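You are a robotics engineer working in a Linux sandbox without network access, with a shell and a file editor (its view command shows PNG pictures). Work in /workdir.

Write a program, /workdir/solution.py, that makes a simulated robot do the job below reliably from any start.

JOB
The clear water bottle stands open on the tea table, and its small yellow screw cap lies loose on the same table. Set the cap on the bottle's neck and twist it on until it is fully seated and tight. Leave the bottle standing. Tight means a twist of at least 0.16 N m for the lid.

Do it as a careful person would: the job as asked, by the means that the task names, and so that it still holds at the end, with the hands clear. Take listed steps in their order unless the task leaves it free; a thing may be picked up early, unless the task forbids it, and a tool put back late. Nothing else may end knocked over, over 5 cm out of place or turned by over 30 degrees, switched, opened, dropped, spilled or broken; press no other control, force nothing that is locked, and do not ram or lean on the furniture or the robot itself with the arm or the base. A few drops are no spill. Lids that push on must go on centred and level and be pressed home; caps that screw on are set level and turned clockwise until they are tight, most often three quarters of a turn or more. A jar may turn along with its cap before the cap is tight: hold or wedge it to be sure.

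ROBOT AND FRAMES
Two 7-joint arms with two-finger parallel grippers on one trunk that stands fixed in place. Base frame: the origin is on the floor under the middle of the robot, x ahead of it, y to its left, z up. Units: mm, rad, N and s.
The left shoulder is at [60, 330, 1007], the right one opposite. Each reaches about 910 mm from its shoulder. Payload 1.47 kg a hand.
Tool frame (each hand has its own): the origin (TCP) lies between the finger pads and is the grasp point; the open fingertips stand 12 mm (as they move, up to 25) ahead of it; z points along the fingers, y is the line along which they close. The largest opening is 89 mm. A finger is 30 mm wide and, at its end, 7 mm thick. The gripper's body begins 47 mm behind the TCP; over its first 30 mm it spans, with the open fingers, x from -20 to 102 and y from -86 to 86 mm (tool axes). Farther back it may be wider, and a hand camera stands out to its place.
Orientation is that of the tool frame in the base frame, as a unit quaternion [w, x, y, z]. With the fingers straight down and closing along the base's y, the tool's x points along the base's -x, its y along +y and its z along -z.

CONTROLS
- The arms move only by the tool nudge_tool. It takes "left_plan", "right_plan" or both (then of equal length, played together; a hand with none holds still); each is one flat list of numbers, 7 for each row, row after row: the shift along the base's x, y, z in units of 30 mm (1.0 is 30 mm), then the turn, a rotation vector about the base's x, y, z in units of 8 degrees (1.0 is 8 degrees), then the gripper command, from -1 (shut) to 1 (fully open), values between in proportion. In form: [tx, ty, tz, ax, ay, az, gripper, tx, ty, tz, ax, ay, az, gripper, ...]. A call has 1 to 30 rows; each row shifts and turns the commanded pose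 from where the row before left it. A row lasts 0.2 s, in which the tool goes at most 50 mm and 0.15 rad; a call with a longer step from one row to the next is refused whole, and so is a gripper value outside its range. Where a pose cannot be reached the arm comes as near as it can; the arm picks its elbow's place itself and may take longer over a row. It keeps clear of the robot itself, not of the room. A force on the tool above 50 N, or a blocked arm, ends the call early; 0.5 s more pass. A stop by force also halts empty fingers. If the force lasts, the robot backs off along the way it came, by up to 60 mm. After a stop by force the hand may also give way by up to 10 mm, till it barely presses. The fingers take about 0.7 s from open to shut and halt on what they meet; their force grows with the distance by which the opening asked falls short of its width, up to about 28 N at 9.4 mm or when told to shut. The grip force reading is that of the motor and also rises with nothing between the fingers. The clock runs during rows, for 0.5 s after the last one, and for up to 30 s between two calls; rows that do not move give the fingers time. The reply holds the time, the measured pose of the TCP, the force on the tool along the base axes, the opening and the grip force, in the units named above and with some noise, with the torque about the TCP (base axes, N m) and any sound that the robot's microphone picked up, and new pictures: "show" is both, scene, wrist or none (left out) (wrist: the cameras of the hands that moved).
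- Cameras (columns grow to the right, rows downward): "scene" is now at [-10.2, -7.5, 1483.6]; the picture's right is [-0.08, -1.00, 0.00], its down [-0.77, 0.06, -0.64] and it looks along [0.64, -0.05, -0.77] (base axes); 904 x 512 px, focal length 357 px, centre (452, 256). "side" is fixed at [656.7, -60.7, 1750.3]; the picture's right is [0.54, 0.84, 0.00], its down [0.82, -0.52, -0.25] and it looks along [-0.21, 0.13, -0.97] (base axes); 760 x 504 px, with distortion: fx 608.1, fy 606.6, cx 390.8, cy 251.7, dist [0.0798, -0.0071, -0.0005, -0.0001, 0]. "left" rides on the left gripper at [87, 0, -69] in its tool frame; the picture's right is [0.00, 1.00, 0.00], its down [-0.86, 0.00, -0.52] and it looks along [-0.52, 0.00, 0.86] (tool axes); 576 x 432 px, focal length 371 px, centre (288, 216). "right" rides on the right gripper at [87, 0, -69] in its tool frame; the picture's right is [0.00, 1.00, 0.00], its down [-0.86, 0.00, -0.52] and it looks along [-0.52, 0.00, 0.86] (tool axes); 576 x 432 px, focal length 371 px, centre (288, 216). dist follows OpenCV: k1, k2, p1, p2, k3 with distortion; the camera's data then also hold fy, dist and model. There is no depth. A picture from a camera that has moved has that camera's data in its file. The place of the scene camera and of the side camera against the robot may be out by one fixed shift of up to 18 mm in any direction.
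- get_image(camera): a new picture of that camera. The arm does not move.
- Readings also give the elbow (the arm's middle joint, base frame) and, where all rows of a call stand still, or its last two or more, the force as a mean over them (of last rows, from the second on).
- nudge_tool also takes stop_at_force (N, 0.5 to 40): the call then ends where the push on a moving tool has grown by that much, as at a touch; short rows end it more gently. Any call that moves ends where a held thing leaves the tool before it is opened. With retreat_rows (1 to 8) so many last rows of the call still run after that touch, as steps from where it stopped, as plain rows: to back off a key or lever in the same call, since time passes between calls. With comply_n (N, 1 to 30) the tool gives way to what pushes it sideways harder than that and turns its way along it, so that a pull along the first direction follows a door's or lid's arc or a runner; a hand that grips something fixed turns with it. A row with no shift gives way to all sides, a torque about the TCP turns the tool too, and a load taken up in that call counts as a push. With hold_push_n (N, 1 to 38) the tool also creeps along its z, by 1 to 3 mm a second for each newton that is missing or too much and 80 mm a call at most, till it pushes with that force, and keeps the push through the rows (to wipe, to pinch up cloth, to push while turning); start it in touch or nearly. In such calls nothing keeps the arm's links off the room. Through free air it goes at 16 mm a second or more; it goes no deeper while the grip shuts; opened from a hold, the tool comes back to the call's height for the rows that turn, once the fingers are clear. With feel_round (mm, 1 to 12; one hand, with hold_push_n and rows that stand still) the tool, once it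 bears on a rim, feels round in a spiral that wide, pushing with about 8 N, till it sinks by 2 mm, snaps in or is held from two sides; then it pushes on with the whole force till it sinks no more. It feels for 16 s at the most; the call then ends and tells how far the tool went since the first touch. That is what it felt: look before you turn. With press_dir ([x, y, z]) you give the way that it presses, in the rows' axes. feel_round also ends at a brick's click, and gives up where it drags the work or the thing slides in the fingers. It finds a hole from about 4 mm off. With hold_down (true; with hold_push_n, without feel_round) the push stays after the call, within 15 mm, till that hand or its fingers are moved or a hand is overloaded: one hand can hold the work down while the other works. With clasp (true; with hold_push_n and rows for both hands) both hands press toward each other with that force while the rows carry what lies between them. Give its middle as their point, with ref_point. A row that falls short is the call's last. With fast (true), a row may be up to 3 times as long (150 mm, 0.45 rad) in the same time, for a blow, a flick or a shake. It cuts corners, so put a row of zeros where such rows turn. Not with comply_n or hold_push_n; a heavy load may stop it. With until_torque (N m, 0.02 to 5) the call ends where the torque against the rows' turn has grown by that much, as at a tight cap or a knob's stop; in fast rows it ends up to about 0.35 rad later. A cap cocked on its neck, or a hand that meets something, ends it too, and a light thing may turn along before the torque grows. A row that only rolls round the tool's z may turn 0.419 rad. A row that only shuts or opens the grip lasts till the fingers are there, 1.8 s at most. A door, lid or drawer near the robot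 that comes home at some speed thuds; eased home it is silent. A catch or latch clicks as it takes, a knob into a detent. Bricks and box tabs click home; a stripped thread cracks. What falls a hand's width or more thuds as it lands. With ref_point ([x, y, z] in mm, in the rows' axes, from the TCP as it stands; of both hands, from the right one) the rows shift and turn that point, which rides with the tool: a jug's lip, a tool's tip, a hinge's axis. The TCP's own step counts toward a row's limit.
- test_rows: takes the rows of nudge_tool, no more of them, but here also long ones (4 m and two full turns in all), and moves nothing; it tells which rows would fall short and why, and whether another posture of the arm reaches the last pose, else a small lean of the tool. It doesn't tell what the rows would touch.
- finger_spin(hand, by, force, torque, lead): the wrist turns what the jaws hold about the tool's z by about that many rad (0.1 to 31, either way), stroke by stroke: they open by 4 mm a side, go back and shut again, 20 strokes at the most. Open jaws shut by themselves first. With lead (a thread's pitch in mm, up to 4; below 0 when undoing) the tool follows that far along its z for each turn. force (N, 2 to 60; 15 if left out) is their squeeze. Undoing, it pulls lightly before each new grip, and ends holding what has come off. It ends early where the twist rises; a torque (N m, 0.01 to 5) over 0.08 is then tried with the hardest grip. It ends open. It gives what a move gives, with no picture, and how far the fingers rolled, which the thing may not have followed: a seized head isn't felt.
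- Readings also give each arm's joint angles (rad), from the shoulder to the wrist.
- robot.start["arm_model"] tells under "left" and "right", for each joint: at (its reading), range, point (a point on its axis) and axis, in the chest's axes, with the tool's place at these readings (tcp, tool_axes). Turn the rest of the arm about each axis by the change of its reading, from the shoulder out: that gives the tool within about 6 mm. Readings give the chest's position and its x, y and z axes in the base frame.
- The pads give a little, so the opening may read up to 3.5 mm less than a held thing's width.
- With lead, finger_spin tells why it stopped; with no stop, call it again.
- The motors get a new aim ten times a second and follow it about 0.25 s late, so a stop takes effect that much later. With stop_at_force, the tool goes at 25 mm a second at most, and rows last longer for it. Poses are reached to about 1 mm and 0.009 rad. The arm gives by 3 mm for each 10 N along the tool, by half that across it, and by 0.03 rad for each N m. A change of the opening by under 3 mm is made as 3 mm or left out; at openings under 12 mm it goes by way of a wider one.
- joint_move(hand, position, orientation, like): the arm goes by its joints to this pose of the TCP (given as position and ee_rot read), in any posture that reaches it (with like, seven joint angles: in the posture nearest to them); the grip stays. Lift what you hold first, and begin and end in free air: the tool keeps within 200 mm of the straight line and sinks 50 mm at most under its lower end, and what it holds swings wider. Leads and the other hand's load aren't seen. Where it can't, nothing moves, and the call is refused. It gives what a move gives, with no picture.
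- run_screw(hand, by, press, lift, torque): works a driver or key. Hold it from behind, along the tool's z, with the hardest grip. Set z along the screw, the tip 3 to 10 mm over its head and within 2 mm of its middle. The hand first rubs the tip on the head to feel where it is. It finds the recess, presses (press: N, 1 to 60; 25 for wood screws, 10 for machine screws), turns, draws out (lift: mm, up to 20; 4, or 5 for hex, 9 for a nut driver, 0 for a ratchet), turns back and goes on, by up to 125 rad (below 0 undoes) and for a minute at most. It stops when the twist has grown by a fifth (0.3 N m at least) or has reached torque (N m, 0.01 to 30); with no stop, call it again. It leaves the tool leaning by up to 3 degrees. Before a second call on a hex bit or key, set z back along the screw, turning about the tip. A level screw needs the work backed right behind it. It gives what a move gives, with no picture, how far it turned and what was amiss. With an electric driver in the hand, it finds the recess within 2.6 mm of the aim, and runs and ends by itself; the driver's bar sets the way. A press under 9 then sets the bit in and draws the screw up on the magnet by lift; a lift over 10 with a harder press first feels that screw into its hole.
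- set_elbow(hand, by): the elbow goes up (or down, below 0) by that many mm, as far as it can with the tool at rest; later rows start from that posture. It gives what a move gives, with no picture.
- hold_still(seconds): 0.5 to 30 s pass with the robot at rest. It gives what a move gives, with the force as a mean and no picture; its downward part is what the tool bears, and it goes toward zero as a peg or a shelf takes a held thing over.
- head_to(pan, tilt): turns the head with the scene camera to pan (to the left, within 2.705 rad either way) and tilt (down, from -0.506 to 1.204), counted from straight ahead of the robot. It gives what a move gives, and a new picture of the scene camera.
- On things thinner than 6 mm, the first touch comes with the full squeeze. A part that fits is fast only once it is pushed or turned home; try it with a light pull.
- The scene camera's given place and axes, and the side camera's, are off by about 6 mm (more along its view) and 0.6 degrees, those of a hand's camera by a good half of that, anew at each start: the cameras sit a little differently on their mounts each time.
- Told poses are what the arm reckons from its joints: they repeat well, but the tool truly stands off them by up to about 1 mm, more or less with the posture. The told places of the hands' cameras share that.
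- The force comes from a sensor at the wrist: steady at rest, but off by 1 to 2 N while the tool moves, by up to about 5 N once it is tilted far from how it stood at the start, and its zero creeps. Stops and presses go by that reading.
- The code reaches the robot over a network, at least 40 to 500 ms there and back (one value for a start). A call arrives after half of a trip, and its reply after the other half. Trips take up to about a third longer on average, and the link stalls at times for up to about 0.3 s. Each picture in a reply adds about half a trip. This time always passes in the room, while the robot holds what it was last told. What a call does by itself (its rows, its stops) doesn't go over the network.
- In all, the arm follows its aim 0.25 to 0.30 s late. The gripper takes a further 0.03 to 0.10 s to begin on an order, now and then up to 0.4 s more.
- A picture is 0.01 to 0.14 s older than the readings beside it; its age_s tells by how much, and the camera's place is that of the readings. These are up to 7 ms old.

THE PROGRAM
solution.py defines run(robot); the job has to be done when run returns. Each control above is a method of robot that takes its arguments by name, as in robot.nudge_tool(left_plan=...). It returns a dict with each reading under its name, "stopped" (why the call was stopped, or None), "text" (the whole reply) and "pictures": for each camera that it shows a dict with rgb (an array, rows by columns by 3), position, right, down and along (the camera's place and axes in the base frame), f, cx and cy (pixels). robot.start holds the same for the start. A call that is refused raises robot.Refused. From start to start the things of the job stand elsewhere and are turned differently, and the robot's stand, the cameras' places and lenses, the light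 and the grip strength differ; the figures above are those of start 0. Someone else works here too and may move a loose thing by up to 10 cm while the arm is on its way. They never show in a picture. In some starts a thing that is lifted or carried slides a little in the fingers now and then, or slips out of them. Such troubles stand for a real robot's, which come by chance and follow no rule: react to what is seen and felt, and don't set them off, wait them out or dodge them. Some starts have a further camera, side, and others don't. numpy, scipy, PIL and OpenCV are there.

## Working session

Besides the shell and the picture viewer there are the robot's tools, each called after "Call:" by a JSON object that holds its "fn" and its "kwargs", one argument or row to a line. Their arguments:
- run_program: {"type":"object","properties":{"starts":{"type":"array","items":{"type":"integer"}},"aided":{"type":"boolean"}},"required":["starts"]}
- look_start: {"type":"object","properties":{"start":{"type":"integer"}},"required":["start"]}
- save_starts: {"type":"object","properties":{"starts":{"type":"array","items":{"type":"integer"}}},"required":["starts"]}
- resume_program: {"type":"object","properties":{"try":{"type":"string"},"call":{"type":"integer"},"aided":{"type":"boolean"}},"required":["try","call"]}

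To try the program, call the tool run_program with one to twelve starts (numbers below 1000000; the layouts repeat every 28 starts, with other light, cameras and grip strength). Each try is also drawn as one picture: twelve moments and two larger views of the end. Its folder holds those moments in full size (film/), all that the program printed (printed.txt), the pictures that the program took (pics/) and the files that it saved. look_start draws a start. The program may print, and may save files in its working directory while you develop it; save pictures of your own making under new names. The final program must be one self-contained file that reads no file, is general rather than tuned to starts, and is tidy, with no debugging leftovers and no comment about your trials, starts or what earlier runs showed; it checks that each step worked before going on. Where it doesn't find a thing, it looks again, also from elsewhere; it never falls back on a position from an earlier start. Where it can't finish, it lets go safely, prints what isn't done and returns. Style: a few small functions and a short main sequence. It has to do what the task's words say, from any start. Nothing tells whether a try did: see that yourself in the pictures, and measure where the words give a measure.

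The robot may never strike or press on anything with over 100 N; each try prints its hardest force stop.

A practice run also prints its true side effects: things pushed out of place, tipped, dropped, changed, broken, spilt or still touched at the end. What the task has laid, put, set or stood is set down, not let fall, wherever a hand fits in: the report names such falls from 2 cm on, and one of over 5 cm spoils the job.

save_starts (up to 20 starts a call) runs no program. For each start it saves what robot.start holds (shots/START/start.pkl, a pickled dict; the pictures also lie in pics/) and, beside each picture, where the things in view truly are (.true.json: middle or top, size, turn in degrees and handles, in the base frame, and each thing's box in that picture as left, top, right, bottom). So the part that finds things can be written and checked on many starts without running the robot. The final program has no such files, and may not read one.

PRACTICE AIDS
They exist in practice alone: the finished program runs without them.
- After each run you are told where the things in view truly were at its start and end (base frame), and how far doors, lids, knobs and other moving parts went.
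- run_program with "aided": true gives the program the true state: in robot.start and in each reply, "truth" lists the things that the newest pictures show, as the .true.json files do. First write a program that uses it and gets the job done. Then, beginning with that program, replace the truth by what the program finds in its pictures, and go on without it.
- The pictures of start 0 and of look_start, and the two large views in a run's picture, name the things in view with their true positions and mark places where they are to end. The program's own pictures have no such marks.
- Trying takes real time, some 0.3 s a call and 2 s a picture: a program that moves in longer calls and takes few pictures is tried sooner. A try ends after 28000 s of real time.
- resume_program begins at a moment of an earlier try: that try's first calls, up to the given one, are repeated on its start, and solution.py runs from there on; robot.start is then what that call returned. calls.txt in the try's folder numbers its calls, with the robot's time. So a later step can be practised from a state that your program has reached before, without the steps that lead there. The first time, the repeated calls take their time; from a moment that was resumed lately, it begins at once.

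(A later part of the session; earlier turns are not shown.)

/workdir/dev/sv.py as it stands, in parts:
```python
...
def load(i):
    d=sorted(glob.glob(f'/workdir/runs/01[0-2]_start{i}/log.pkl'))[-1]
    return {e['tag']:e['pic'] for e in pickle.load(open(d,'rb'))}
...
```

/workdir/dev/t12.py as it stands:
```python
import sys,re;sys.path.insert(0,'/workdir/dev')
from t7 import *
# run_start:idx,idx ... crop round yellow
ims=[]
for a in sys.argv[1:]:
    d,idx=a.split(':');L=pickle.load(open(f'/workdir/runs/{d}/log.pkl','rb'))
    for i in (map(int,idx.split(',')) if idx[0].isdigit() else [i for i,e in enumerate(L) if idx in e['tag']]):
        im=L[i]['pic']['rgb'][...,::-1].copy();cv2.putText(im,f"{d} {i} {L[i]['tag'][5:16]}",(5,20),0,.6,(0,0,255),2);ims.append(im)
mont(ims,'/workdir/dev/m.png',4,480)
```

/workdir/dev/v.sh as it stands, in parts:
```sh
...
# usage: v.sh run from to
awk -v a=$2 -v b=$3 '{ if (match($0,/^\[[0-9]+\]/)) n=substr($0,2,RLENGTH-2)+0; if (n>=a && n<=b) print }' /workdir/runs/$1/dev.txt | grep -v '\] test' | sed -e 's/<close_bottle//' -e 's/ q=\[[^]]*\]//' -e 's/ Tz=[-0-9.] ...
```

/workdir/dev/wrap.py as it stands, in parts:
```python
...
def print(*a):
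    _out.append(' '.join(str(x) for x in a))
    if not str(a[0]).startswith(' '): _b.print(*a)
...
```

```bash
cd /workdir; n=$(grep -n "Trouble: the cap has moved" runs/018_start12/dev.txt | cut -d: -f1); sed -n "$((n-28)),$((n+8))p" runs/018_start12/dev.txt | grep -v '\] test' | sed -e 's/<close_bottle//' -e 's/ q=\[[^]]*\]//' | cut -c1-190; echo;  n=$(grep -n "Trouble: the bottle has moved" runs/018_start0/dev.txt | cut -d: -f1); sed -n "$((n-25)),$((n))p" runs/018_start0/dev.txt | grep -v '\] test' | sed -e 's/<close_bottle//' -e 's/ q=\[[^]]*\]//' | cut -c1-190
```

```text
   work_spot [680.0, 205.0]
[221] t=414 r go<move_bottle p=[558.6, -319.4, 1102.1] F=[0.0, 0.6, -1.0] Tz=-0.09 w=88.9  
[222] pic43 right look<move_bottle [('wat', 690, -318, 906, 0, 80)]
   locate [689.3, -319.2, 999.5]
[223] t=416 r go<move_bottle p=[594.5, -321.7, 997.3] F=[0.0, 0.8, -0.8] Tz=-0.12 w=88.9  
[224] pic44 right look<move_bottle [('wat', 690, -318, 906, 0, 80), ('lid', 734, 51, 806, 0, -124)]
   locate [690.7, -319.3, 999.5]
[225] t=417 r go<move_bottle p=[635.9, -320.1, 970.4] F=[0.2, 1.0, -0.9] Tz=-0.13 w=88.9  
[226] pic45 right look<move_bottle [('wat', 690, -318, 906, 0, 80), ('lid', 734, 51, 806, 0, -124)]
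   locate [690.2, -320.1, 999.5]
[227] t=419 r go<grip_bottle<move_bottle p=[689.7, -320.1, 931.0] F=[0.0, 0.6, -0.6] Tz=-0.07 w=88.9  
[228] t=420 r grip<grip_bottle<move_bottle p=[689.6, -320.2, 931.8] F=[-0.1, 0.9, -1.1] Tz=-0.13 w=70.0  
[229] t=421 r grip<grip_bottle<move_bottle p=[689.8, -319.9, 932.6] F=[-0.5, 1.9, 1.4] Tz=-0.07 w=59.8  
[230] t=422 r go<rise<move_bottle p=[689.7, -320.8, 949.0] F=[0.2, 1.2, -5.3] Tz=-0.16 w=59.8  
[231] t=428 r go<carry_bottle<move_bottle p=[783.2, 1.2, 950.3] F=[0.3, 0.3, -5.4] Tz=-0.03 w=59.1  right hand out of reach, approached as far as the arm can: row 21 (row 21: joint 1 at its 
[232] t=431 r go<carry_bottle<move_bottle p=[698.9, 71.2, 950.9] F=[0.2, 0.1, -5.0] Tz=0.0 w=59.1  
[233] t=432 r touch_down<carry_bottle<move_bottle p=[699.4, 71.4, 946.7] F=[0.2, 0.0, -3.7] Tz=-0.01 w=59.1 stopped in row 4 (right hand): the force on the tool changed by as much as was ask
[234] t=434 r grip<withdraw<move_bottle p=[699.4, 71.4, 946.5] F=[0.2, 0.2, -1.0] Tz=-0.02 w=88.9  
[235] t=436 r go<withdraw<move_bottle p=[614.8, 18.4, 1090.2] F=[0.1, 0.3, -0.9] Tz=-0.03 w=88.9  
[236] t=439 r go<withdraw<move_bottle p=[470.3, -169.5, 1178.9] F=[0.2, 0.6, -1.2] Tz=-0.08 w=88.9  
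[242] t=442 l grip<grip_cap<set_cap p=[398.4, 149.8, 1219.9] F=[0.5, 0.0, 0.2] Tz=0.0 w=54.9  
[243] t=445 l go<grip_cap<set_cap p=[734.9, 53.7, 873.3] F=[0.9, -0.1, -3.1] Tz=0.0 w=55.3  
[244] pic46 left look<grip_cap<set_cap [('wat', 797, 76, 833, 89, 111), ('lid', 664, 103, 806, 0, -129)]
Trouble: the cap has moved.
[245] t=446 l grip<withdraw<let_go p=[736.7, 54.5, 880.5] F=[0.0, 0.2, 0.0] Tz=0.0 w=54.9  
[246] t=449 l go<withdraw<let_go p=[707.8, 48.3, 1068.0] F=[0.5, 0.2, -0.2] Tz=-0.01 w=54.9  left hand out of reach, approached as far as the arm can: row 10 (row 10: the arm is stretched; s
[247] t=452 l go<withdraw<let_go p=[400.7, 149.7, 1220.5] F=[0.7, 0.0, 0.2] Tz=0.0 w=88.9  
[248] t=454 r go<withdraw<let_go p=[469.0, -170.1, 1180.5] F=[-0.1, 0.6, -1.1] Tz=-0.09 w=88.9  
[249] t=456 r go<survey p=[634.3, -171.0, 1199.5] F=[0.0, 0.2, -0.8] Tz=-0.03 w=88.9  right hand out of reach, approached as far as the arm can: row 5 (row 5: joint 1 at its end (1 is at the
[250] pic47 right look<survey [('wat', 760, 183, 832, 90, -71)]
[251] t=459 r go<survey p=[469.5, -169.1, 1179.2] F=[0.2, 0.6, -1.1] Tz=-0.08 w=88.9  
[252] pic48 right look<survey [('wat', 760, 183, 832, 90, -71)]

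[329] t=616 r grip<grip_bottle<move_bottle p=[638.0, -308.0, 932.1] F=[-0.2, 0.7, 1.2] Tz=-0.07 w=69.6  stops so far: 1, the hardest at 50 N
[330] t=618 r grip<grip_bottle<move_bottle p=[637.7, -308.2, 932.7] F=[0.4, -0.5, 3.9] Tz=-0.06 w=60.1  stops so far: 1, the hardest at 50 N
[331] t=620 r go<rise<move_bottle p=[638.7, -307.8, 950.4] F=[-0.2, 0.5, -2.8] Tz=-0.06 w=60.1  stops so far: 1, the hardest at 50 N
[332] t=628 r go<carry_bottle<move_bottle p=[695.3, 149.7, 950.6] F=[1.2, 0.2, 1.2] Tz=-0.02 w=60.1  stops so far: 1, the hardest at 50 N
[333] t=630 r go<carry_bottle<move_bottle p=[629.7, 204.6, 949.6] F=[1.3, -0.5, 2.4] Tz=0.01 w=60.1  stops so far: 1, the hardest at 50 N
[334] t=631 r touch_down<carry_bottle<move_bottle p=[629.4, 205.0, 949.9] F=[1.3, 0.5, 1.1] Tz=-0.04 w=60.1 stopped in row 4 (right hand): the force on the tool changed by as much as was ask
[335] t=632 r grip<withdraw<move_bottle p=[629.4, 205.0, 949.9] F=[0.1, 0.6, 0.8] Tz=-0.03 w=88.8  heard: thud, thud | stops so far: 1, the hardest at 50 N
[336] t=635 r go<withdraw<move_bottle p=[556.7, 136.6, 1089.3] F=[0.5, 0.5, 1.0] Tz=0.02 w=88.8  heard: thud | stops so far: 1, the hardest at 50 N
[337] t=637 r go<withdraw<move_bottle p=[470.0, -170.2, 1180.4] F=[-0.2, 0.6, 1.4] Tz=-0.1 w=88.8  stops so far: 1, the hardest at 50 N
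[340] t=639 l grip<grip_cap<set_cap p=[399.9, 149.3, 1219.1] F=[0.7, 0.3, -0.3] Tz=0.01 w=54.7  stops so far: 1, the hardest at 50 N
[341] t=642 l go<grip_cap<set_cap p=[687.7, 46.5, 880.1] F=[0.5, 0.3, -0.3] Tz=0.0 w=54.7  stops so far: 1, the hardest at 50 N
[342] pic69 left look<grip_cap<set_cap [('wat', 864, 633, 32, 90, 91), ('lid', 671, 56, 806, 0, 51)]
   locate [674.4, 54.4, 800.0]
[343] t=644 l go<grip_cap<set_cap p=[674.2, 53.7, 862.2] F=[0.2, 0.2, -0.1] Tz=0.01 w=54.7  stops so far: 1, the hardest at 50 N
[344] t=648 l touch_down<grip_cap<set_cap p=[674.3, 54.2, 822.8] F=[0.4, 0.7, 0.3] Tz=0.0 w=54.7 stopped in row 18 (left hand): the force on the tool changed by as much as was asked; the com
[345] t=649 l go<rise<grip_cap<set_cap p=[674.3, 54.2, 825.8] F=[0.3, 0.4, 0.2] Tz=0.0 w=54.7  stops so far: 1, the hardest at 50 N
[346] t=650 l grip<grip_cap<set_cap p=[674.5, 54.2, 825.7] F=[0.3, 0.5, 0.2] Tz=0.0 w=31.6  stops so far: 1, the hardest at 50 N
[347] t=652 l go<set_cap p=[686.2, 51.9, 947.0] F=[0.5, -0.2, -0.2] Tz=0.01 w=31.6  left hand out of reach, approached as far as the arm can: row 5 (row 5: joint 1 at its end (1 is at the sh
[348] pic70 left look<seek_neck<seek_neck<set_cap [('wat', 864, 633, 32, 90, 91), ('lid', 684, 49, 928, 0, 50)]
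[349] t=653 l go<set_cap p=[685.2, 52.3, 952.1] F=[0.5, 0.6, -0.3] Tz=0.01 w=31.6  left hand out of reach, approached as far as the arm can: row 1 (row 1: joint 1 at its end (1 is at the sho
[350] t=655 l go<lay_cap<set_cap p=[688.7, 45.9, 841.8] F=[0.4, 0.3, -0.2] Tz=0.02 w=31.6  stops so far: 1, the hardest at 50 N
[351] t=658 l touch_down<lay_cap<set_cap p=[688.8, 46.3, 825.7] F=[0.3, 0.0, 0.4] Tz=0.01 w=31.6 stopped in row 11 (left hand): the force on the tool changed by as much as was asked; the com
[352] t=660 l grip<lay_cap<set_cap p=[688.8, 46.3, 825.7] F=[0.1, 0.4, 0.0] Tz=0.0 w=47.6  stops so far: 1, the hardest at 50 N
Trouble: the bottle has moved.
```

```bash
cd /workdir; for s in 12 3 27 0; do echo == $s; grep -E "go<withdraw.*p=\[(4[67][0-9]|39[89]|40[01])\." runs/018_start$s/dev.txt | sed -E 's/^\[([0-9]+)\] t=[0-9]+ (.) .* q=\[([^]]*)\].*/\1\2 \3/' | tr -d ',' | head -22 | paste - - - ; done; grep -B3 -m1 "Trouble: the bottle is out" runs/018_start3/dev.txt | cut -c1-420;  grep -B3 -m1 "Trouble: the bottle is out" runs/018_start27/dev.txt | cut -c1-420; python3 -c "
import pickle;s=pickle.load(open('shots/0/start.pkl','rb'))
for h in ('left','right'):print([j['range'] for j in s['arm_model'][h]['joints']] if 'joints' in s['arm_model'][h] else s['arm_model'][h].keys())"
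```

```text
== 12
26r 0.5 -0.6 0.3 2.5 1.7 -0.3 -1.5	43l 0.6 -0.2 -0.1 1.5 -0.0 1.8 -2.4	44r 0.5 -0.6 0.2 2.5 1.7 -0.4 -1.5
68r 0.0 -0.8 0.5 2.6 1.3 -0.1 -0.9	82l 0.6 -0.2 -0.1 1.5 -0.0 1.8 -2.4	83r 0.0 -0.8 0.5 2.6 1.3 -0.0 -0.9
109l 0.6 -0.2 -0.1 1.5 -0.0 1.8 -2.4	110r -0.0 -0.8 0.6 2.6 1.3 -0.0 -0.9	134r 0.7 -0.6 0.1 2.5 1.6 -0.5 -1.4
152l 1.0 -0.2 -0.4 1.5 -0.1 1.8 -2.3	153r 0.7 -0.6 0.1 2.5 1.6 -0.5 -1.4	180l 1.5 -0.3 -0.8 1.5 -0.2 1.9 -2.2
181r 1.6 -0.7 -0.5 2.5 1.4 -1.0 -1.5	210l 1.2 -0.2 -0.6 1.5 -0.1 1.8 -2.3	211r 1.6 -0.7 -0.5 2.5 1.4 -1.0 -1.5
236r 2.0 -0.9 -0.7 2.4 1.3 -1.3 -1.6	247l 1.0 -0.2 -0.4 1.5 -0.1 1.8 -2.3	248r 2.0 -0.9 -0.7 2.4 1.3 -1.3 -1.6
== 3
25r 0.1 -0.8 0.3 2.7 0.2 -0.1 -0.0	40l 0.6 -0.2 -0.1 1.5 -0.0 1.8 -2.4	41r 0.1 -0.8 0.3 2.8 0.2 -0.1 -0.0
66r 0.1 -0.8 0.3 2.8 0.1 -0.1 0.1	88l 1.2 -0.2 -0.6 1.5 -0.1 1.8 -2.3	89r 0.1 -0.8 0.2 2.8 0.1 -0.1 0.1
114r 0.2 -0.7 0.4 2.7 0.7 -0.1 -0.4	130l 1.4 -0.3 -0.7 1.5 -0.2 1.8 -2.2	131r 0.1 -0.8 0.4 2.7 0.7 -0.1 -0.4
156r 0.1 -0.8 0.4 2.7 0.6 -0.1 -0.3	178l 1.3 -0.3 -0.7 1.5 -0.2 1.8 -2.3	179r 0.1 -0.8 0.3 2.7 0.6 -0.1 -0.3
204r 0.9 -0.6 -0.1 2.5 1.6 -0.6 -1.4	220l 1.2 -0.2 -0.6 1.5 -0.1 1.8 -2.3	221r 0.9 -0.6 -0.1 2.5 1.6 -0.6 -1.4
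238l 1.2 -0.2 -0.6 1.5 -0.1 1.8 -2.3	241r 2.1 -0.9 -0.7 2.4 1.3 -1.3 -1.6	258l 1.3 -0.2 -0.6 1.5 -0.1 1.8 -2.3
261r 2.0 -0.9 -0.7 2.4 1.3 -1.3 -1.6	278l 1.3 -0.2 -0.6 1.5 -0.1 1.8 -2.3	281r 2.0 -0.9 -0.7 2.4 1.3 -1.3 -1.6
298l 1.3 -0.3 -0.7 1.5 -0.2 1.8 -2.3		
== 27
26r 0.1 -0.7 0.4 2.7 0.9 -0.1 -0.6	45l 0.6 -0.2 -0.1 1.5 -0.0 1.8 -2.4	46r 0.1 -0.7 0.4 2.7 0.9 -0.1 -0.6
70r 0.1 -0.8 0.2 2.8 -0.2 -0.1 0.3	88l 0.6 -0.2 -0.1 1.5 -0.0 1.8 -2.4	89r 0.1 -0.8 0.2 2.8 -0.2 -0.1 0.3
113r 0.6 -0.6 0.2 2.5 1.7 -0.4 -1.5	132l 0.4 -0.2 0.1 1.5 0.0 1.8 -2.4	133r 0.6 -0.6 0.2 2.5 1.7 -0.4 -1.5
150l 0.4 -0.2 0.1 1.5 0.0 1.8 -2.4	153r 2.0 -0.9 -0.7 2.4 1.3 -1.3 -1.6	170l 0.5 -0.2 -0.0 1.5 0.0 1.8 -2.4
173r 2.0 -0.9 -0.7 2.4 1.3 -1.3 -1.6	190l 0.5 -0.2 0.0 1.5 0.0 1.8 -2.4	193r 2.0 -0.9 -0.7 2.4 1.3 -1.3 -1.6
210l 0.5 -0.2 0.0 1.5 0.0 1.8 -2.4	213r 2.0 -0.9 -0.7 2.4 1.3 -1.3 -1.6	230l 0.4 -0.2 0.0 1.5 0.0 1.8 -2.4
233r 2.0 -0.9 -0.7 2.4 1.3 -1.3 -1.6	250l 0.4 -0.2 0.1 1.5 0.0 1.8 -2.4	253r 2.0 -0.9 -0.7 2.4 1.3 -1.3 -1.6
270l 0.5 -0.2 -0.0 1.5 0.0 1.8 -2.4		
== 0
25r 0.1 -0.8 0.5 2.6 1.1 -0.1 -0.8	39l 0.7 -0.2 -0.2 1.5 -0.0 1.8 -2.4	40r 0.1 -0.7 0.5 2.6 1.1 -0.1 -0.8
64r -0.1 -0.8 0.6 2.6 1.3 0.0 -0.9	78l 0.6 -0.2 -0.1 1.5 -0.0 1.8 -2.4	79r -0.0 -0.8 0.6 2.6 1.4 0.0 -0.9
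103r 0.1 -0.8 0.2 2.8 -0.1 -0.1 0.2	118l 0.7 -0.2 -0.2 1.5 -0.0 1.8 -2.4	119r 0.2 -0.8 0.2 2.8 -0.1 -0.1 0.2
143r 0.1 -0.8 0.2 2.8 -0.0 -0.1 0.2	158l 2.1 -0.6 -1.0 1.5 -0.6 2.0 -1.9	159r 0.1 -0.8 0.2 2.8 -0.0 -0.1 0.2
181l 2.3 -0.8 -0.9 1.4 -0.7 2.1 -1.8	182r 0.1 -0.8 0.2 2.8 -0.0 -0.1 0.2	204l 2.3 -0.8 -0.9 1.4 -0.7 2.1 -1.8
205r 0.1 -0.8 0.2 2.8 -0.0 -0.1 0.2	228l 2.3 -0.8 -0.9 1.4 -0.7 2.1 -1.7	229r 0.1 -0.8 0.2 2.8 -0.1 -0.1 0.2
256l 2.5 -0.9 -0.8 1.4 -0.9 2.3 -1.6	257r 0.1 -0.8 0.2 2.8 -0.1 -0.1 0.2	279l 2.6 -1.0 -0.7 1.4 -1.0 2.4 -1.5
280r 0.1 -0.8 0.2 2.8 -0.1 -0.1 0.2		
[236] pic46 right look<move_bottle<close_bottle [('wat', 625, 150, 906, 0, 68), ('lid', 703, 61, 806, 0, -107)]
   locate [624.6, 150.7, 999.5]
[237] t=493 r go<grip_bottle<move_bottle<close_bottle p=[604.1, 130.9, 949.8] F=[0.0, 0.6, 0.4] Tz=-0.12 w=88.8 q=[3.1, -1.3, -1.7, 1.8, 0.7, -1.0, -1.7]  right hand out of reach, approached as far as the arm can: row 3 (row 3: joint 1 at its end (1 is at the shoulder); short by 18.0 mm and 0.0 rad)
Trouble: the bottle is out of reach.
[148] pic30 right look<move_bottle<close_bottle [('wat', 676, 154, 906, 0, 106), ('lid', 701, 35, 806, 0, -2)]
   locate [681.1, 155.2, 999.5]
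[149] t=277 r go<grip_bottle<move_bottle<close_bottle p=[637.3, 118.0, 969.6] F=[-1.4, 0.1, 0.4] Tz=-0.15 w=88.8 q=[3.1, -1.2, -1.6, 1.7, 0.8, -0.9, -1.8]  right hand out of reach, approached as far as the arm can: row 1 (row 1: joint 1 at its end (1 is at the shoulder); short by 19.0 mm and 0.0 rad)
Trouble: the bottle is out of reach.
dict_keys(['at', 'range', 'point', 'axis', 'slides', 'tcp', 'tool_axes'])
dict_keys(['at', 'range', 'point', 'axis', 'slides', 'tcp', 'tool_axes'])
```

```bash
cd /workdir; for s in 5 13 16 19 22 24; do echo == $s; grep -E "read_scene \(|DROP" runs/018_start$s/dev.txt | tail -2 | cut -c1-100; grep -E "survey.*'lid'" runs/018_start$s/dev.txt | tail -1 | cut -c1-140; done; python3 dev/t12.py 018_start13:$(python3 -c "
import pickle;n=len(pickle.load(open('runs/018_start13/log.pkl','rb')));print(','.join(map(str,range(n-8,n))))") 018_start5:$(python3 -c "
import pickle;n=len(pickle.load(open('runs/018_start5/log.pkl','rb')));print(','.join(map(str,range(n-8,n))))")
```

```text
== 5
 DROP [560.1 130.2 922.4]
   read_scene ([528.0, 240.0], [546.0, 106.7], False)
[109] pic23 left look<survey [('wat', 549, -267, 906, 0, -18), ('lid', 614, 72, 806, 0, 86)]
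== 13
   read_scene ([757.0, -77.0], [721.8, 96.7], True)
 DROP [ 710.4  133.6 1010.8]
[7] pic2 left look<survey [('wat', 759, -75, 906, 0, 153), ('lid', 720, 100, 806, 0, 0)]
== 16
   read_scene ([744.0, -333.0], [774.3, 99.8], True)
 DROP [754.2 137.8 953. ]
[92] pic18 left look<survey [('wat', 740, -329, 906, 0, 53), ('lid', 774, 101, 806, 0, 24)]
== 19
   read_scene ([744.7, -330.7], [786.5, 89.1], True)
 DROP [757.5 139.9 992.6]
[215] pic39 left look<survey [('wat', 744, -329, 906, 0, 43), ('lid', 785, 92, 806, 0, -75)]
== 22
   read_scene ([793.0, -139.0], [716.2, -0.8], True)
 DROP [ 706.6   33.8 1006.9]
[7] pic2 left look<survey [('wat', 793, -137, 906, 0, 148), ('lid', 720, 0, 806, 0, 0)]
== 24
   read_scene ([628.0, 159.0], [626.7, 13.3], True)
 DROP [ 626.    72.7 1039.5]
[230] pic47 left look<survey [('wat', 633, 157, 906, 0, 25), ('lid', 634, 13, 806, 0, -84)]
```

View /workdir/dev/m.png

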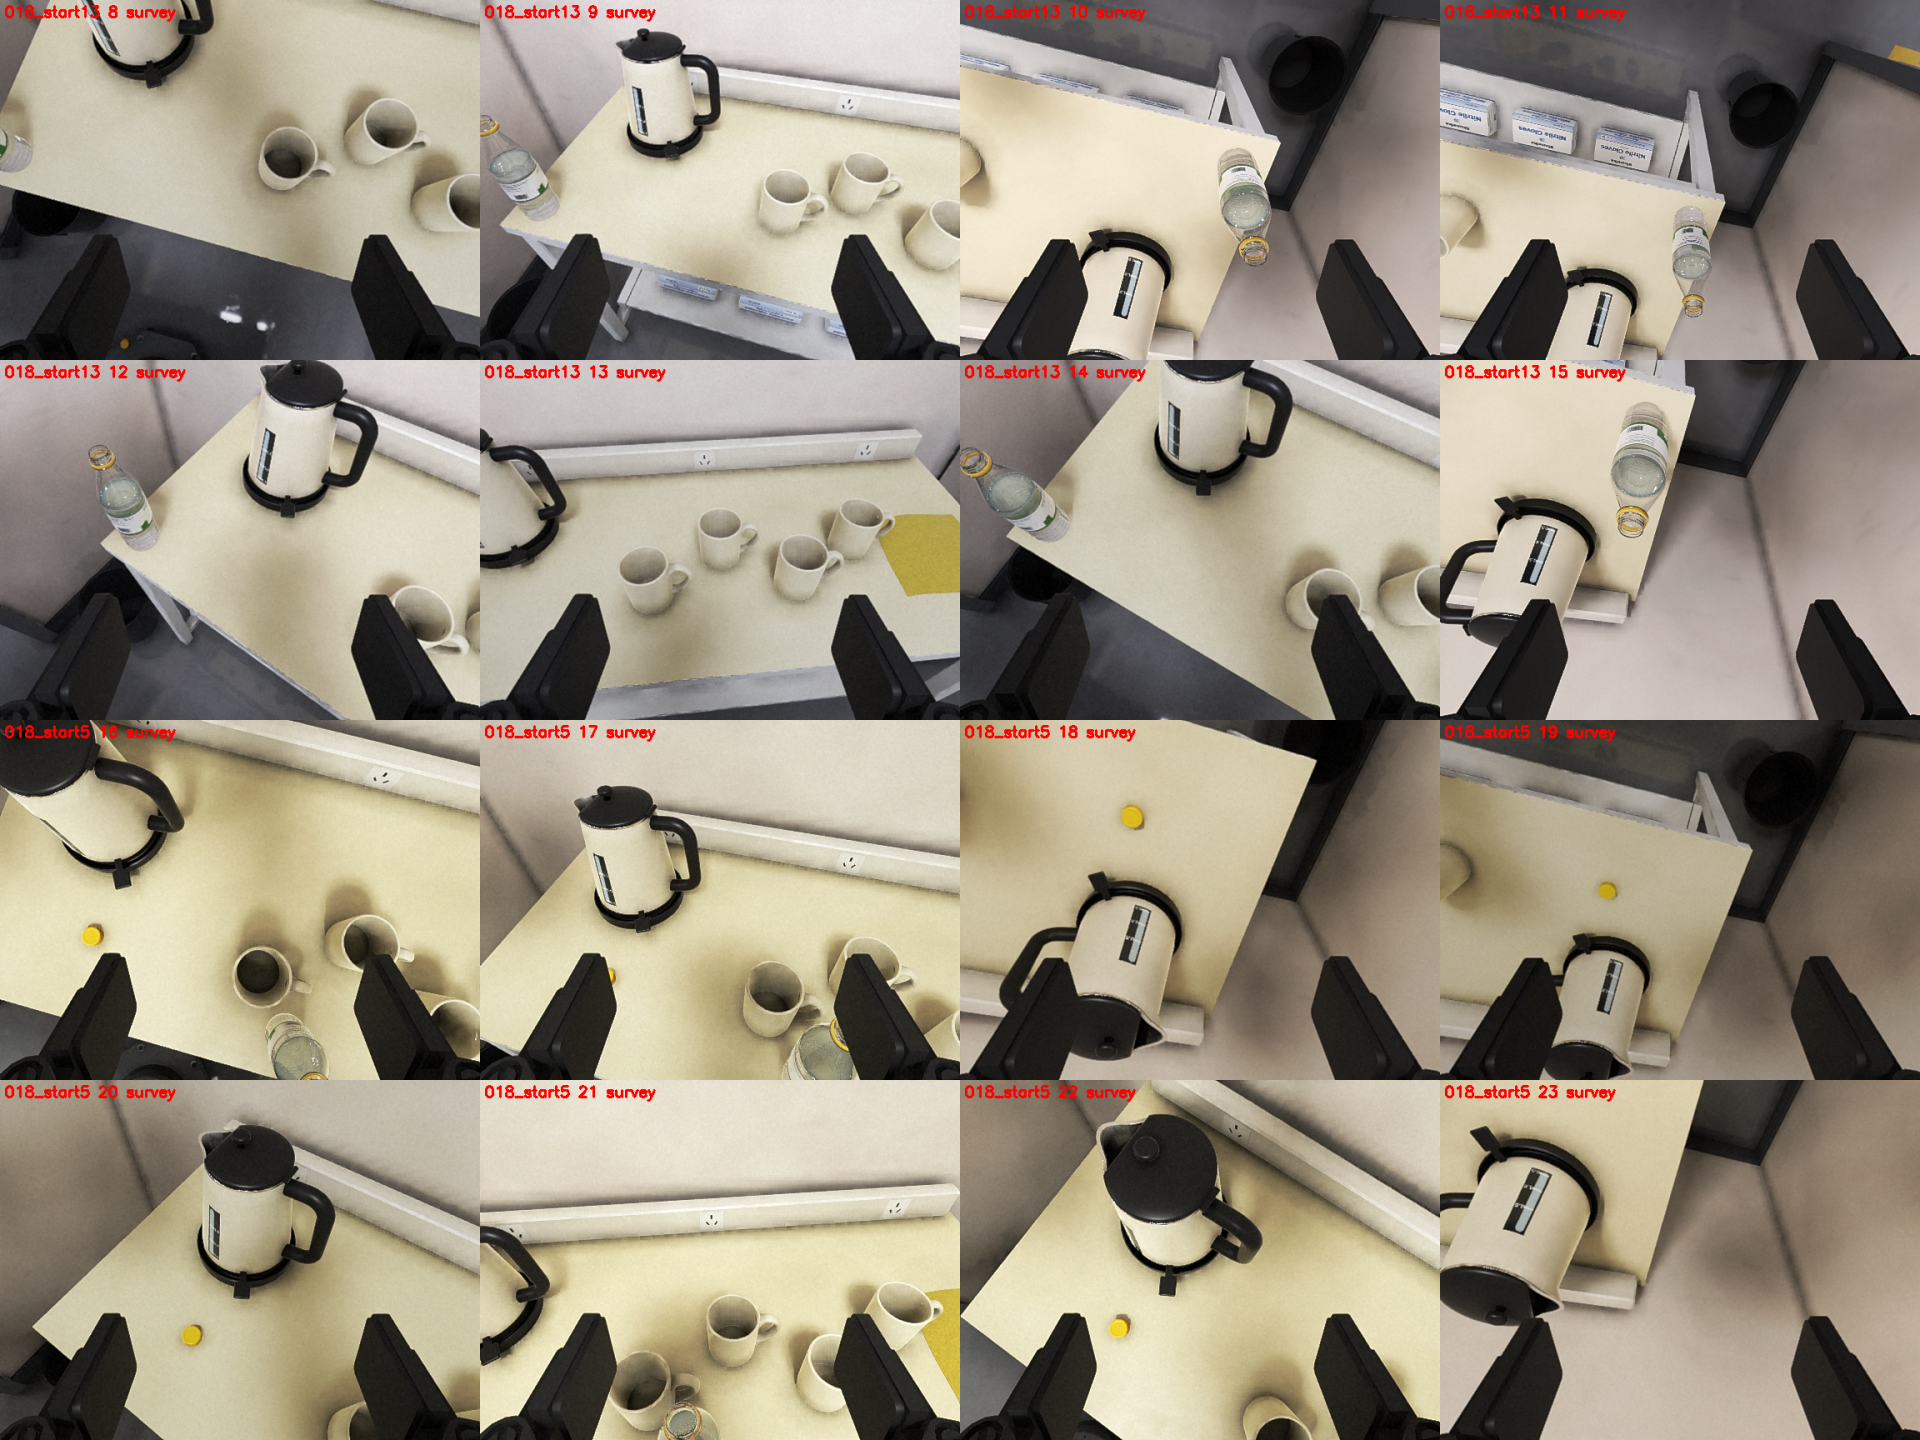

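```bash
cd /workdir; python3 -c "
import pickle;s=pickle.load(open('shots/0/start.pkl','rb'))
for h in ('left','right'):print(s['arm_model'][h]['range'])"; f(){ grep -E "t=[0-9]+ r go" runs/$1/dev.txt | sed -E 's/^\[([0-9]+)\] t=[0-9]+ . go<?([a-z_]*).* p=\[([^]]*)\] F.* q=\[([^]]*)\].*/\1 \2 | \3 | \4/' | tr -d ',' | awk -v a=$2 -v b=$3 '$1>=a&&$1<=b'; }; f 018_start27 0 30; echo; f 018_start27 88 153; echo; f 018_start12 150 236; grep -n "def " dev/kin.py
```

```text
[[-3.05433, 3.05433], [-2.02458, 2.05949], [-3.05433, 3.05433], [-0.05236, 3.15905], [-3.05433, 3.05433], [-1.65806, 3.10669], [-3.05433, 3.05433]]
[[-3.05433, 3.05433], [-2.02458, 2.05949], [-3.05433, 3.05433], [-0.05236, 3.15905], [-3.05433, 3.05433], [-1.65806, 3.10669], [-3.05433, 3.05433]]
1  | 470.8 -170.3 1191.3 | 0.6 -0.5 -0.2 2.1 -0.2 1.1 0.3
2 survey | 639.2 -169.1 1199.6 | 0.6 -0.1 -0.3 1.7 -0.0 0.8 0.0
4 survey | 471.5 -170.3 1180.4 | 0.1 -0.8 0.1 2.7 -0.6 -0.1 0.6
11 move_bottle | 747.3 -266.5 1102.3 | -0.0 0.2 0.2 2.0 0.5 -0.2 -0.5
13 move_bottle | 777.1 -271.3 996.3 | -0.1 0.5 0.3 1.9 0.3 -0.4 -0.4
15 move_bottle | 821.1 -262.5 970.5 | -0.1 0.7 0.3 1.7 0.4 -0.4 -0.5
17 grip_bottle | 875.9 -256.3 931.5 | 0.0 0.9 0.2 1.4 0.3 -0.3 -0.4
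20 rise | 874.3 -256.5 948.2 | 0.0 0.9 0.2 1.4 0.4 -0.3 -0.4
21 carry_bottle | 691.9 145.0 951.2 | 0.5 0.8 0.2 1.6 0.3 -0.4 -0.5
22 carry_bottle | 681.5 155.1 951.6 | 0.5 0.8 0.3 1.6 0.3 -0.4 -0.5
25 withdraw | 602.7 94.1 1088.3 | 0.5 0.2 0.3 2.0 0.5 -0.2 -0.5
26 withdraw | 470.7 -169.8 1181.2 | 0.1 -0.7 0.4 2.7 0.9 -0.1 -0.6

89 withdraw | 470.3 -170.4 1180.1 | 0.1 -0.8 0.2 2.8 -0.2 -0.1 0.3
90 survey | 639.2 -170.8 1201.6 | 0.4 -0.1 -0.1 1.7 -0.0 0.8 0.0
92 survey | 470.9 -169.6 1179.3 | 0.1 -0.8 0.2 2.8 -0.2 -0.1 0.3
99 move_bottle | 560.8 -271.7 1101.9 | 0.0 -0.4 0.0 2.7 -0.3 -0.3 0.2
101 move_bottle | 594.9 -267.2 996.8 | -0.2 0.0 0.3 2.6 0.0 -0.6 -0.0
103 move_bottle | 637.4 -262.5 970.0 | -0.1 0.2 0.3 2.5 0.1 -0.7 -0.1
105 grip_bottle | 690.8 -256.0 932.6 | -0.1 0.4 0.2 2.3 0.1 -0.7 -0.1
108 rise | 689.5 -256.6 950.0 | -0.1 0.4 0.2 2.3 0.1 -0.7 -0.1
109 carry_bottle | 681.1 154.3 950.1 | 0.6 0.8 0.2 1.6 0.2 -0.4 -0.3
112 withdraw | 602.5 94.3 1088.9 | 0.6 0.2 0.1 2.0 0.3 -0.2 -0.3
113 withdraw | 470.4 -169.9 1180.7 | 0.6 -0.6 0.2 2.5 1.7 -0.4 -1.5
133 withdraw | 470.1 -169.9 1179.6 | 0.6 -0.6 0.2 2.5 1.7 -0.4 -1.5
134 survey | 632.6 -170.0 1198.8 | 3.0 -0.8 -1.5 0.7 1.7 -1.5 -2.7
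136 survey | 470.6 -170.6 1179.8 | 1.7 -0.7 -0.6 2.5 1.4 -1.0 -1.5
143 move_bottle | 573.5 74.9 1102.3 | 3.1 -0.3 -2.1 1.9 1.3 -0.4 -1.4
145 move_bottle | 605.8 95.8 997.1 | 3.1 -0.7 -2.0 1.9 0.8 -0.7 -1.2
147 move_bottle | 637.1 117.3 969.7 | 3.1 -1.3 -1.6 1.7 0.8 -0.9 -1.8
149 grip_bottle | 637.3 118.0 969.6 | 3.1 -1.2 -1.6 1.7 0.8 -0.9 -1.8
152 withdraw | 558.7 55.3 1089.0 | 2.8 -1.1 -1.3 1.9 1.1 -1.1 -1.9
153 withdraw | 469.8 -170.0 1179.9 | 2.0 -0.9 -0.7 2.4 1.3 -1.3 -1.6

153 withdraw | 469.6 -170.0 1180.1 | 0.7 -0.6 0.1 2.5 1.6 -0.5 -1.4
154 survey | 632.0 -169.9 1199.4 | 3.1 -0.8 -1.6 0.6 1.9 -1.5 -2.8
156 survey | 471.0 -169.9 1179.3 | 1.6 -0.7 -0.5 2.5 1.4 -1.0 -1.5
181 withdraw | 470.0 -170.1 1180.8 | 1.6 -0.7 -0.5 2.5 1.4 -1.0 -1.5
182 survey | 632.8 -171.2 1199.0 | 3.1 -0.8 -1.6 0.6 1.8 -1.5 -2.8
184 survey | 470.5 -168.8 1180.4 | 1.6 -0.7 -0.5 2.5 1.4 -1.0 -1.5
211 withdraw | 469.8 -170.6 1180.3 | 1.6 -0.7 -0.5 2.5 1.4 -1.0 -1.5
212 survey | 633.2 -170.1 1197.8 | 3.1 -0.8 -1.5 0.6 1.7 -1.5 -2.8
214 survey | 470.6 -170.7 1180.1 | 1.7 -0.7 -0.6 2.5 1.4 -1.0 -1.5
221 move_bottle | 558.6 -319.4 1102.1 | 1.6 -0.8 -1.0 2.4 1.3 -0.9 -1.6
223 move_bottle | 594.5 -321.7 997.3 | 1.8 -0.8 -1.4 2.5 0.8 -1.0 -1.2
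225 move_bottle | 635.9 -320.1 970.4 | 2.0 -0.8 -1.6 2.4 0.7 -1.0 -1.2
227 grip_bottle | 689.7 -320.1 931.0 | 2.2 -1.0 -1.8 2.2 0.6 -0.9 -1.2
230 rise | 689.7 -320.8 949.0 | 2.2 -0.9 -1.8 2.2 0.6 -0.9 -1.2
231 carry_bottle | 783.2 1.2 950.3 | 3.1 -1.3 -1.7 1.2 0.9 -0.8 -2.0
232 carry_bottle | 698.9 71.2 950.9 | 3.0 -1.3 -1.6 1.5 0.8 -0.9 -1.9
235 withdraw | 614.8 18.4 1090.2 | 2.8 -1.1 -1.3 1.8 1.1 -1.1 -2.0
236 withdraw | 470.3 -169.5 1178.9 | 2.0 -0.9 -0.7 2.4 1.3 -1.3 -1.6
5:def fk(h,q):
12:def ik(h,p,Rt,q0=None):
14:    def f(q):
17:def frame(az,pitch):
```

```bash
cd /workdir; n=$(grep -n "Trouble: the left hand was stopped: stopped in row 3" runs/018_start0/dev.txt | head -1| cut -d: -f1); sed -n "$((n-12)),$((n+3))p" runs/018_start0/dev.txt | sed -e 's/<close_bottle//' | cut -c1-250; echo; n=$(grep -n "Trouble: the fingers did not" runs/018_start12/dev.txt | head -1| cut -d: -f1); sed -n "$((n-6)),$((n))p" runs/018_start12/dev.txt | sed -e 's/<close_bottle//' | cut -c1-250; echo; for s in 3 27 5 16 12 19 0 20 24; do echo == $s; grep -E "lay_cap<turn|grip<turn_cap|grip<grip_cap<right_cap.*w=[123]|pic.*right_cap|read_scene \(|topple" runs/018_start$s/dev.txt | grep -v "go<\|grip<lay" | sed -E -e "s/\('wat[^)]*\),? ?//" -e 's/^\[([0-9]+)\] t=[0-9]+ l touch_down<lay.* p=\[[^,]*,[^,]*, ([^]]*)\].*/down \2/' -e 's/^\[([0-9]+)\] t=[0-9]+ l grip<.* w=([0-9.]+).*/w=\2/' -e "s/^\[([0-9]+)\] pic.*\[(.*)\]/@\1 \2/" -e 's/ *read_scene \(\[[^]]*\], (.*)\)/-> \1;/' | tr '\n' ' ' | sed 's/@/\n/g'; echo; done
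```

```text
[144] test 'every row is in reach'
[145] t=256 l grip<grip_cap<right_cap p=[399.1, 150.2, 1220.3] F=[0.4, 0.3, -0.1] Tz=0.01 w=54.7 q=[0.8, -0.2, -0.2, 1.5, -0.1, 1.8, -2.4]  
[146] t=261 l go<grip_cap<right_cap p=[775.2, 110.9, 881.0] F=[-0.1, 0.3, -0.7] Tz=0.0 w=54.7 q=[0.5, 0.9, -0.2, 1.0, 0.0, 1.0, -2.6]  
[147] pic31 left look<grip_cap<right_cap []
   locate [775.8, 110.3, 800.0]
[148] t=263 l go<grip_cap<right_cap p=[771.4, 110.2, 861.6] F=[0.3, -0.1, -0.6] Tz=0.03 w=54.7 q=[0.5, 0.9, -0.2, 1.1, 0.0, 0.9, -2.6]  
[149] t=267 l touch_down<grip_cap<right_cap p=[771.6, 110.7, 824.9] F=[0.4, 0.8, 0.1] Tz=-0.02 w=54.7 q=[0.5, 1.0, -0.3, 1.1, 0.1, 0.8, -2.6] stopped in row 17 (left hand): the force on the tool changed by as much as was asked; the commanded pose now
[150] t=268 l go<rise<grip_cap<right_cap p=[771.6, 110.7, 828.1] F=[0.2, 0.3, -0.8] Tz=0.01 w=54.7 q=[0.5, 1.0, -0.3, 1.1, 0.1, 0.8, -2.6]  
[151] t=269 l grip<grip_cap<right_cap p=[771.5, 110.8, 827.9] F=[0.2, 0.6, -0.5] Tz=-0.01 w=30.8 q=[0.5, 1.0, -0.3, 1.1, 0.1, 0.8, -2.6]  
[152] t=271 l go<right_cap p=[670.2, 51.9, 841.8] F=[0.7, 0.6, -0.7] Tz=0.0 w=30.8 q=[0.7, 0.7, -0.3, 1.6, -0.0, 0.7, -2.4]  
[153] t=276 l go<turn_cap_over<right_cap p=[669.4, 48.3, 841.6] F=[-0.2, -0.1, -0.7] Tz=0.01 w=30.8 q=[0.9, 0.6, -0.5, 1.8, 0.8, 0.3, -0.5]  
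[154] t=277 l go<lay_cap<turn_cap_over<right_cap p=[667.5, 51.7, 828.2] F=[0.3, 0.2, 0.0] Tz=0.03 w=30.8 q=[0.4, 0.6, 0.3, 1.9, 1.2, -0.3, -1.2] stopped in row 3 (left hand): the force on the tool passed its limit at 50 N (the readings are from after
Trouble: the left hand was stopped: stopped in row 3 (left hand): the force on the tool passed its limit at 50 N (the readings are from after the stop); the commanded pose is now the measured one.
[155] t=278 l touch_down<let_go p=[666.8, 51.0, 828.2] F=[-0.6, 0.0, 0.8] Tz=-0.01 w=30.8 q=[0.4, 0.6, 0.3, 1.9, 1.2, -0.2, -1.2] stopped in row 3 (left hand): the force on the tool changed by as much as was asked; the commanded pose now lies on the 
[156] t=280 l grip<withdraw<let_go p=[666.8, 51.0, 828.3] F=[0.3, 0.2, -0.3] Tz=-0.01 w=55.2 q=[0.4, 0.6, 0.3, 1.9, 1.2, -0.2, -1.2]  stops so far: 1, the hardest at 50 N
[157] t=284 l go<withdraw<let_go p=[598.9, 80.8, 1088.0] F=[0.1, -0.3, -0.3] Tz=0.05 w=55.2 q=[1.6, -0.2, -1.1, 2.1, -0.4, 0.4, 0.3]  stops so far: 1, the hardest at 50 N

[75] t=129 l grip<grip_cap<set_cap p=[399.1, 149.9, 1219.9] F=[0.7, 0.2, 0.1] Tz=0.0 w=54.2 q=[0.7, -0.2, -0.2, 1.5, -0.0, 1.8, -2.4]  
[76] t=133 l go<grip_cap<set_cap p=[775.6, 121.5, 880.2] F=[-0.2, 0.8, -0.7] Tz=-0.08 w=54.2 q=[0.5, 0.9, -0.2, 1.1, -0.0, 0.9, -2.6]  
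[77] pic15 left look<grip_cap<set_cap [('wat', 649, 47, 908, 5, 113), ('lid', 773, 117, 806, 0, -3)]
   locate [774.9, 119.6, 800.0]
[78] t=134 l go<grip_cap<set_cap p=[775.0, 119.7, 862.4] F=[0.3, 1.2, 0.4] Tz=-0.11 w=54.2 q=[0.5, 0.9, -0.2, 1.1, -0.0, 0.9, -2.5]  
[79] t=136 l touch_down<grip_cap<set_cap p=[774.6, 120.1, 855.8] F=[-0.2, 0.7, -0.1] Tz=-0.08 w=54.2 q=[0.5, 0.9, -0.2, 1.1, -0.0, 0.9, -2.5] stopped in row 5 (left hand): the force on the tool changed by as much as was asked; the commanded pose now 
Trouble: the fingers did not get down round the cap.

== 3
-> [670.1, 4.8], True; -> [775.3, 118.8], False; 
52  
54  
56  
70  w=30.8 down 827.6 w=31.2 down 823.0 -> [680.0, -9.0], True; -> [722.2, 52.2], False; 
142 ('lid', 728, 55, 806, 180, 87) 
144 ('lid', 728, 55, 806, 180, 87) 
146 ('lid', 728, 55, 806, 180, 87) 
160 ('lid', 728, 55, 806, 180, 87) w=31.2 down 827.6 w=31.2 down 823.6 -> [679.6, -6.4], True; -> [695.8, 58.2], True; -> [696.0, 57.8], True; -> [695.8, 58.2], True; -> [696.1, 57.8], True; -> [695.8, 58.0], True; -> [695.4, 57.7], True; -> [695.1, 58.1], True; -> [695.2, 58.2], True; -> [695.6, 58.4], True; -> [695.3, 58.0], True; -> [695.7, 58.3], True; -> [696.3, 57.7], True; -> [695.4, 58.1], True; -> [695.8, 58.0], True; -> [695.2, 58.2], True; 
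== 27
-> [726.7, 0.7], True; -> [829.4, 101.7], True; 
57 ('lid', 826, 100, 806, 0, 0) 
59 ('lid', 826, 100, 806, 0, 0) 
61 ('lid', 826, 100, 806, 0, 0) 
77 ('lid', 826, 100, 806, 0, 0) w=31.5 -> [731.0, 0.8], True; -> [705.5, 36.7], True; -> [705.4, 37.0], True; -> [704.6, 37.0], True; -> [704.3, 36.8], True; -> [705.4, 36.6], True; -> [705.0, 36.6], True; -> [705.4, 36.6], True; -> [705.1, 36.6], True; -> [704.1, 37.2], True; -> [705.1, 37.1], True; -> [705.5, 36.7], True; -> [703.9, 37.2], True; -> [705.1, 36.5], True; -> [705.0, 36.2], True; -> [705.8, 37.0], True; -> [741.5, 99.4], False; 
466 ('lid', 735, 97, 806, 180, -95) 
468 ('lid', 735, 97, 806, 180, -95) 
470 ('lid', 735, 97, 806, 180, -95) 
483 ('lid', 735, 97, 806, 180, -95) w=31.3 down 824.2 w=31.3 down 823.0 -> [751.4, -9.1], True; 
== 5
-> [569.9, 95.2], True; -> [546.0, 106.7], False; 
52 ('lid', 538, 109, 806, 180, -126) 
54 ('lid', 538, 109, 806, 180, -126) 
56 ('lid', 538, 109, 806, 180, -126) 
70 ('lid', 538, 109, 806, 180, -126) w=31.7 down 824.3 w=31.2 down 823.2 
== 16
-> [770.7, 99.0], True; -> [788.4, 199.0], True; 
56 ('lid', 786, 199, 806, 0, 24) 
58 ('lid', 786, 199, 806, 0, 24) 
60 ('lid', 786, 199, 806, 0, 24) 
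74 ('lid', 786, 199, 806, 0, 24) w=31.7 -> [774.3, 99.8], True; 
== 12
-> [723.4, 52.6], True; -> [775.8, 121.0], True; -> [776.9, 121.2], True; -> [733.3, 110.4], False; 
121 ('lid', 729, 106, 806, 0, 1) 
123 ('lid', 729, 106, 806, 0, 1) 
125 ('lid', 729, 106, 806, 0, 1) 
138 ('lid', 729, 106, 806, 0, 1) w=31.5 down 824.2 w=0.0 -> [723.0, 61.8], False; 
166  w=31.5 down 824.9 w=0.0 -> [774.4, 39.9], False; 
195 ('lid', 769, 37, 806, 180, 123) w=31.1 down 824.0 w=31.1 -> [736.7, 53.8], True; 
== 19
-> [771.3, 96.8], True; -> [801.7, 179.5], True; 
56 ('lid', 804, 183, 806, 0, 0) 
58 ('lid', 804, 183, 806, 0, 0) 
60 ('lid', 804, 183, 806, 0, 0) 
74 ('lid', 804, 183, 806, 0, 0) w=31.6 -> [773.3, 93.2], True; -> [790.8, 163.3], False; 
142  
144  
146  
160  w=30.8 down 823.8 w=0.0 -> [812.3, 75.9], False; 
190  w=31.1 down 824.7 w=31.1 down 823.2 -> [786.5, 89.1], True; 
== 0
-> [673.5, 50.3], True; -> [656.3, 82.8], True; -> [624.0, 167.0], True; -> [774.6, 110.6], False; 
130  
132  
134  
147  w=30.8 -> [697.0, 37.8], False; 
172 ('lid', 693, 38, 806, 180, -52) w=31.6 -> [691.5, 42.1], False; 
195 ('lid', 687, 42, 806, 180, 31) w=31.6 -> [676.3, 48.4], False; 
218 ('lid', 673, 48, 806, 180, 39) w=30.8 -> [696.7, 40.8], False; 
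242  w=31.6 down 824.0 w=0.0 -> [714.9, 20.7], False; 
270  w=31.2 -> [686.4, 36.8], False; 
293  w=31.6 down 823.5 w=31.2 down 823.2 -> [688.2, 45.6], True; 
== 20
-> [724.8, 49.7], True; -> [712.0, 60.4], False; 
54 ('lid', 707, 61, 806, 180, -15) 
56 ('lid', 707, 61, 806, 180, -15) 
58 ('lid', 707, 61, 806, 180, -15) 
71 ('lid', 707, 61, 806, 180, -15) w=31.3 down 824.9 w=0.0 -> [774.7, 20.0], False; 
100  w=31.3 down 824.2 w=31.3 down 823.3 -> [748.1, 31.8], True; -> [746.9, 37.1], False; 
171 ('lid', 738, 37, 806, 180, -71) 
173 ('lid', 738, 37, 806, 180, -71) 
175 ('lid', 738, 37, 806, 180, -71) 
188 ('lid', 738, 37, 806, 180, -71) w=31.3 down 825.1 w=0.0 -> [783.6, 33.6], False; 
217 ('lid', 775, 34, 806, 180, 114) w=31.3 -> [762.0, 29.0], False; 
240 ('lid', 754, 29, 806, 180, -116) w=30.7 down 824.8 w=27.3 down 836.5 -> [776.0, 20.1], False; 
274 ('lid', 769, 20, 806, 180, 4) w=31.6 down 824.9 w=0.0 -> [773.5, 24.4], False; 
303 ('lid', 766, 25, 806, 180, 64) w=31.3 down 823.8 w=31.3 down 823.6 -> [750.3, 45.7], True; -> [700.0, 110.0], False; 
377  
379  
381  
395  w=31.3 down 824.7 w=0.0 -> [776.3, 25.2], False; 
424 ('lid', 769, 26, 806, 180, 61) w=31.3 down 823.8 w=0.0 -> [773.7, 18.7], False; 
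453 ('lid', 766, 20, 806, 180, -116) w=31.3 down 824.1 w=31.3 down 824.7 -> [750.8, 39.7], True; 
== 24
-> [662.4, 1.0], True; -> [703.4, 43.2], False; 
52 ('lid', 713, 44, 806, 180, -164) 
54 ('lid', 713, 44, 806, 180, -164) 
56 ('lid', 713, 44, 806, 180, -164) 
69 ('lid', 713, 44, 806, 180, -164) w=30.9 -> [656.4, 0.2], False; 
92 ('lid', 663, -1, 806, 180, -152) w=31.5 -> [655.0, -1.5], False; 
115 ('lid', 661, -2, 806, 180, -108) w=31.2 down 824.2 w=0.0 -> [692.8, -24.5], False; 
143  w=31.5 -> [656.3, 0.3], False; 
166 ('lid', 663, 0, 806, 180, 52) w=31.5 down 824.6 w=31.5 down 841.5 -> [634.6, 9.1], True; -> [626.7, 13.3], True; 
```

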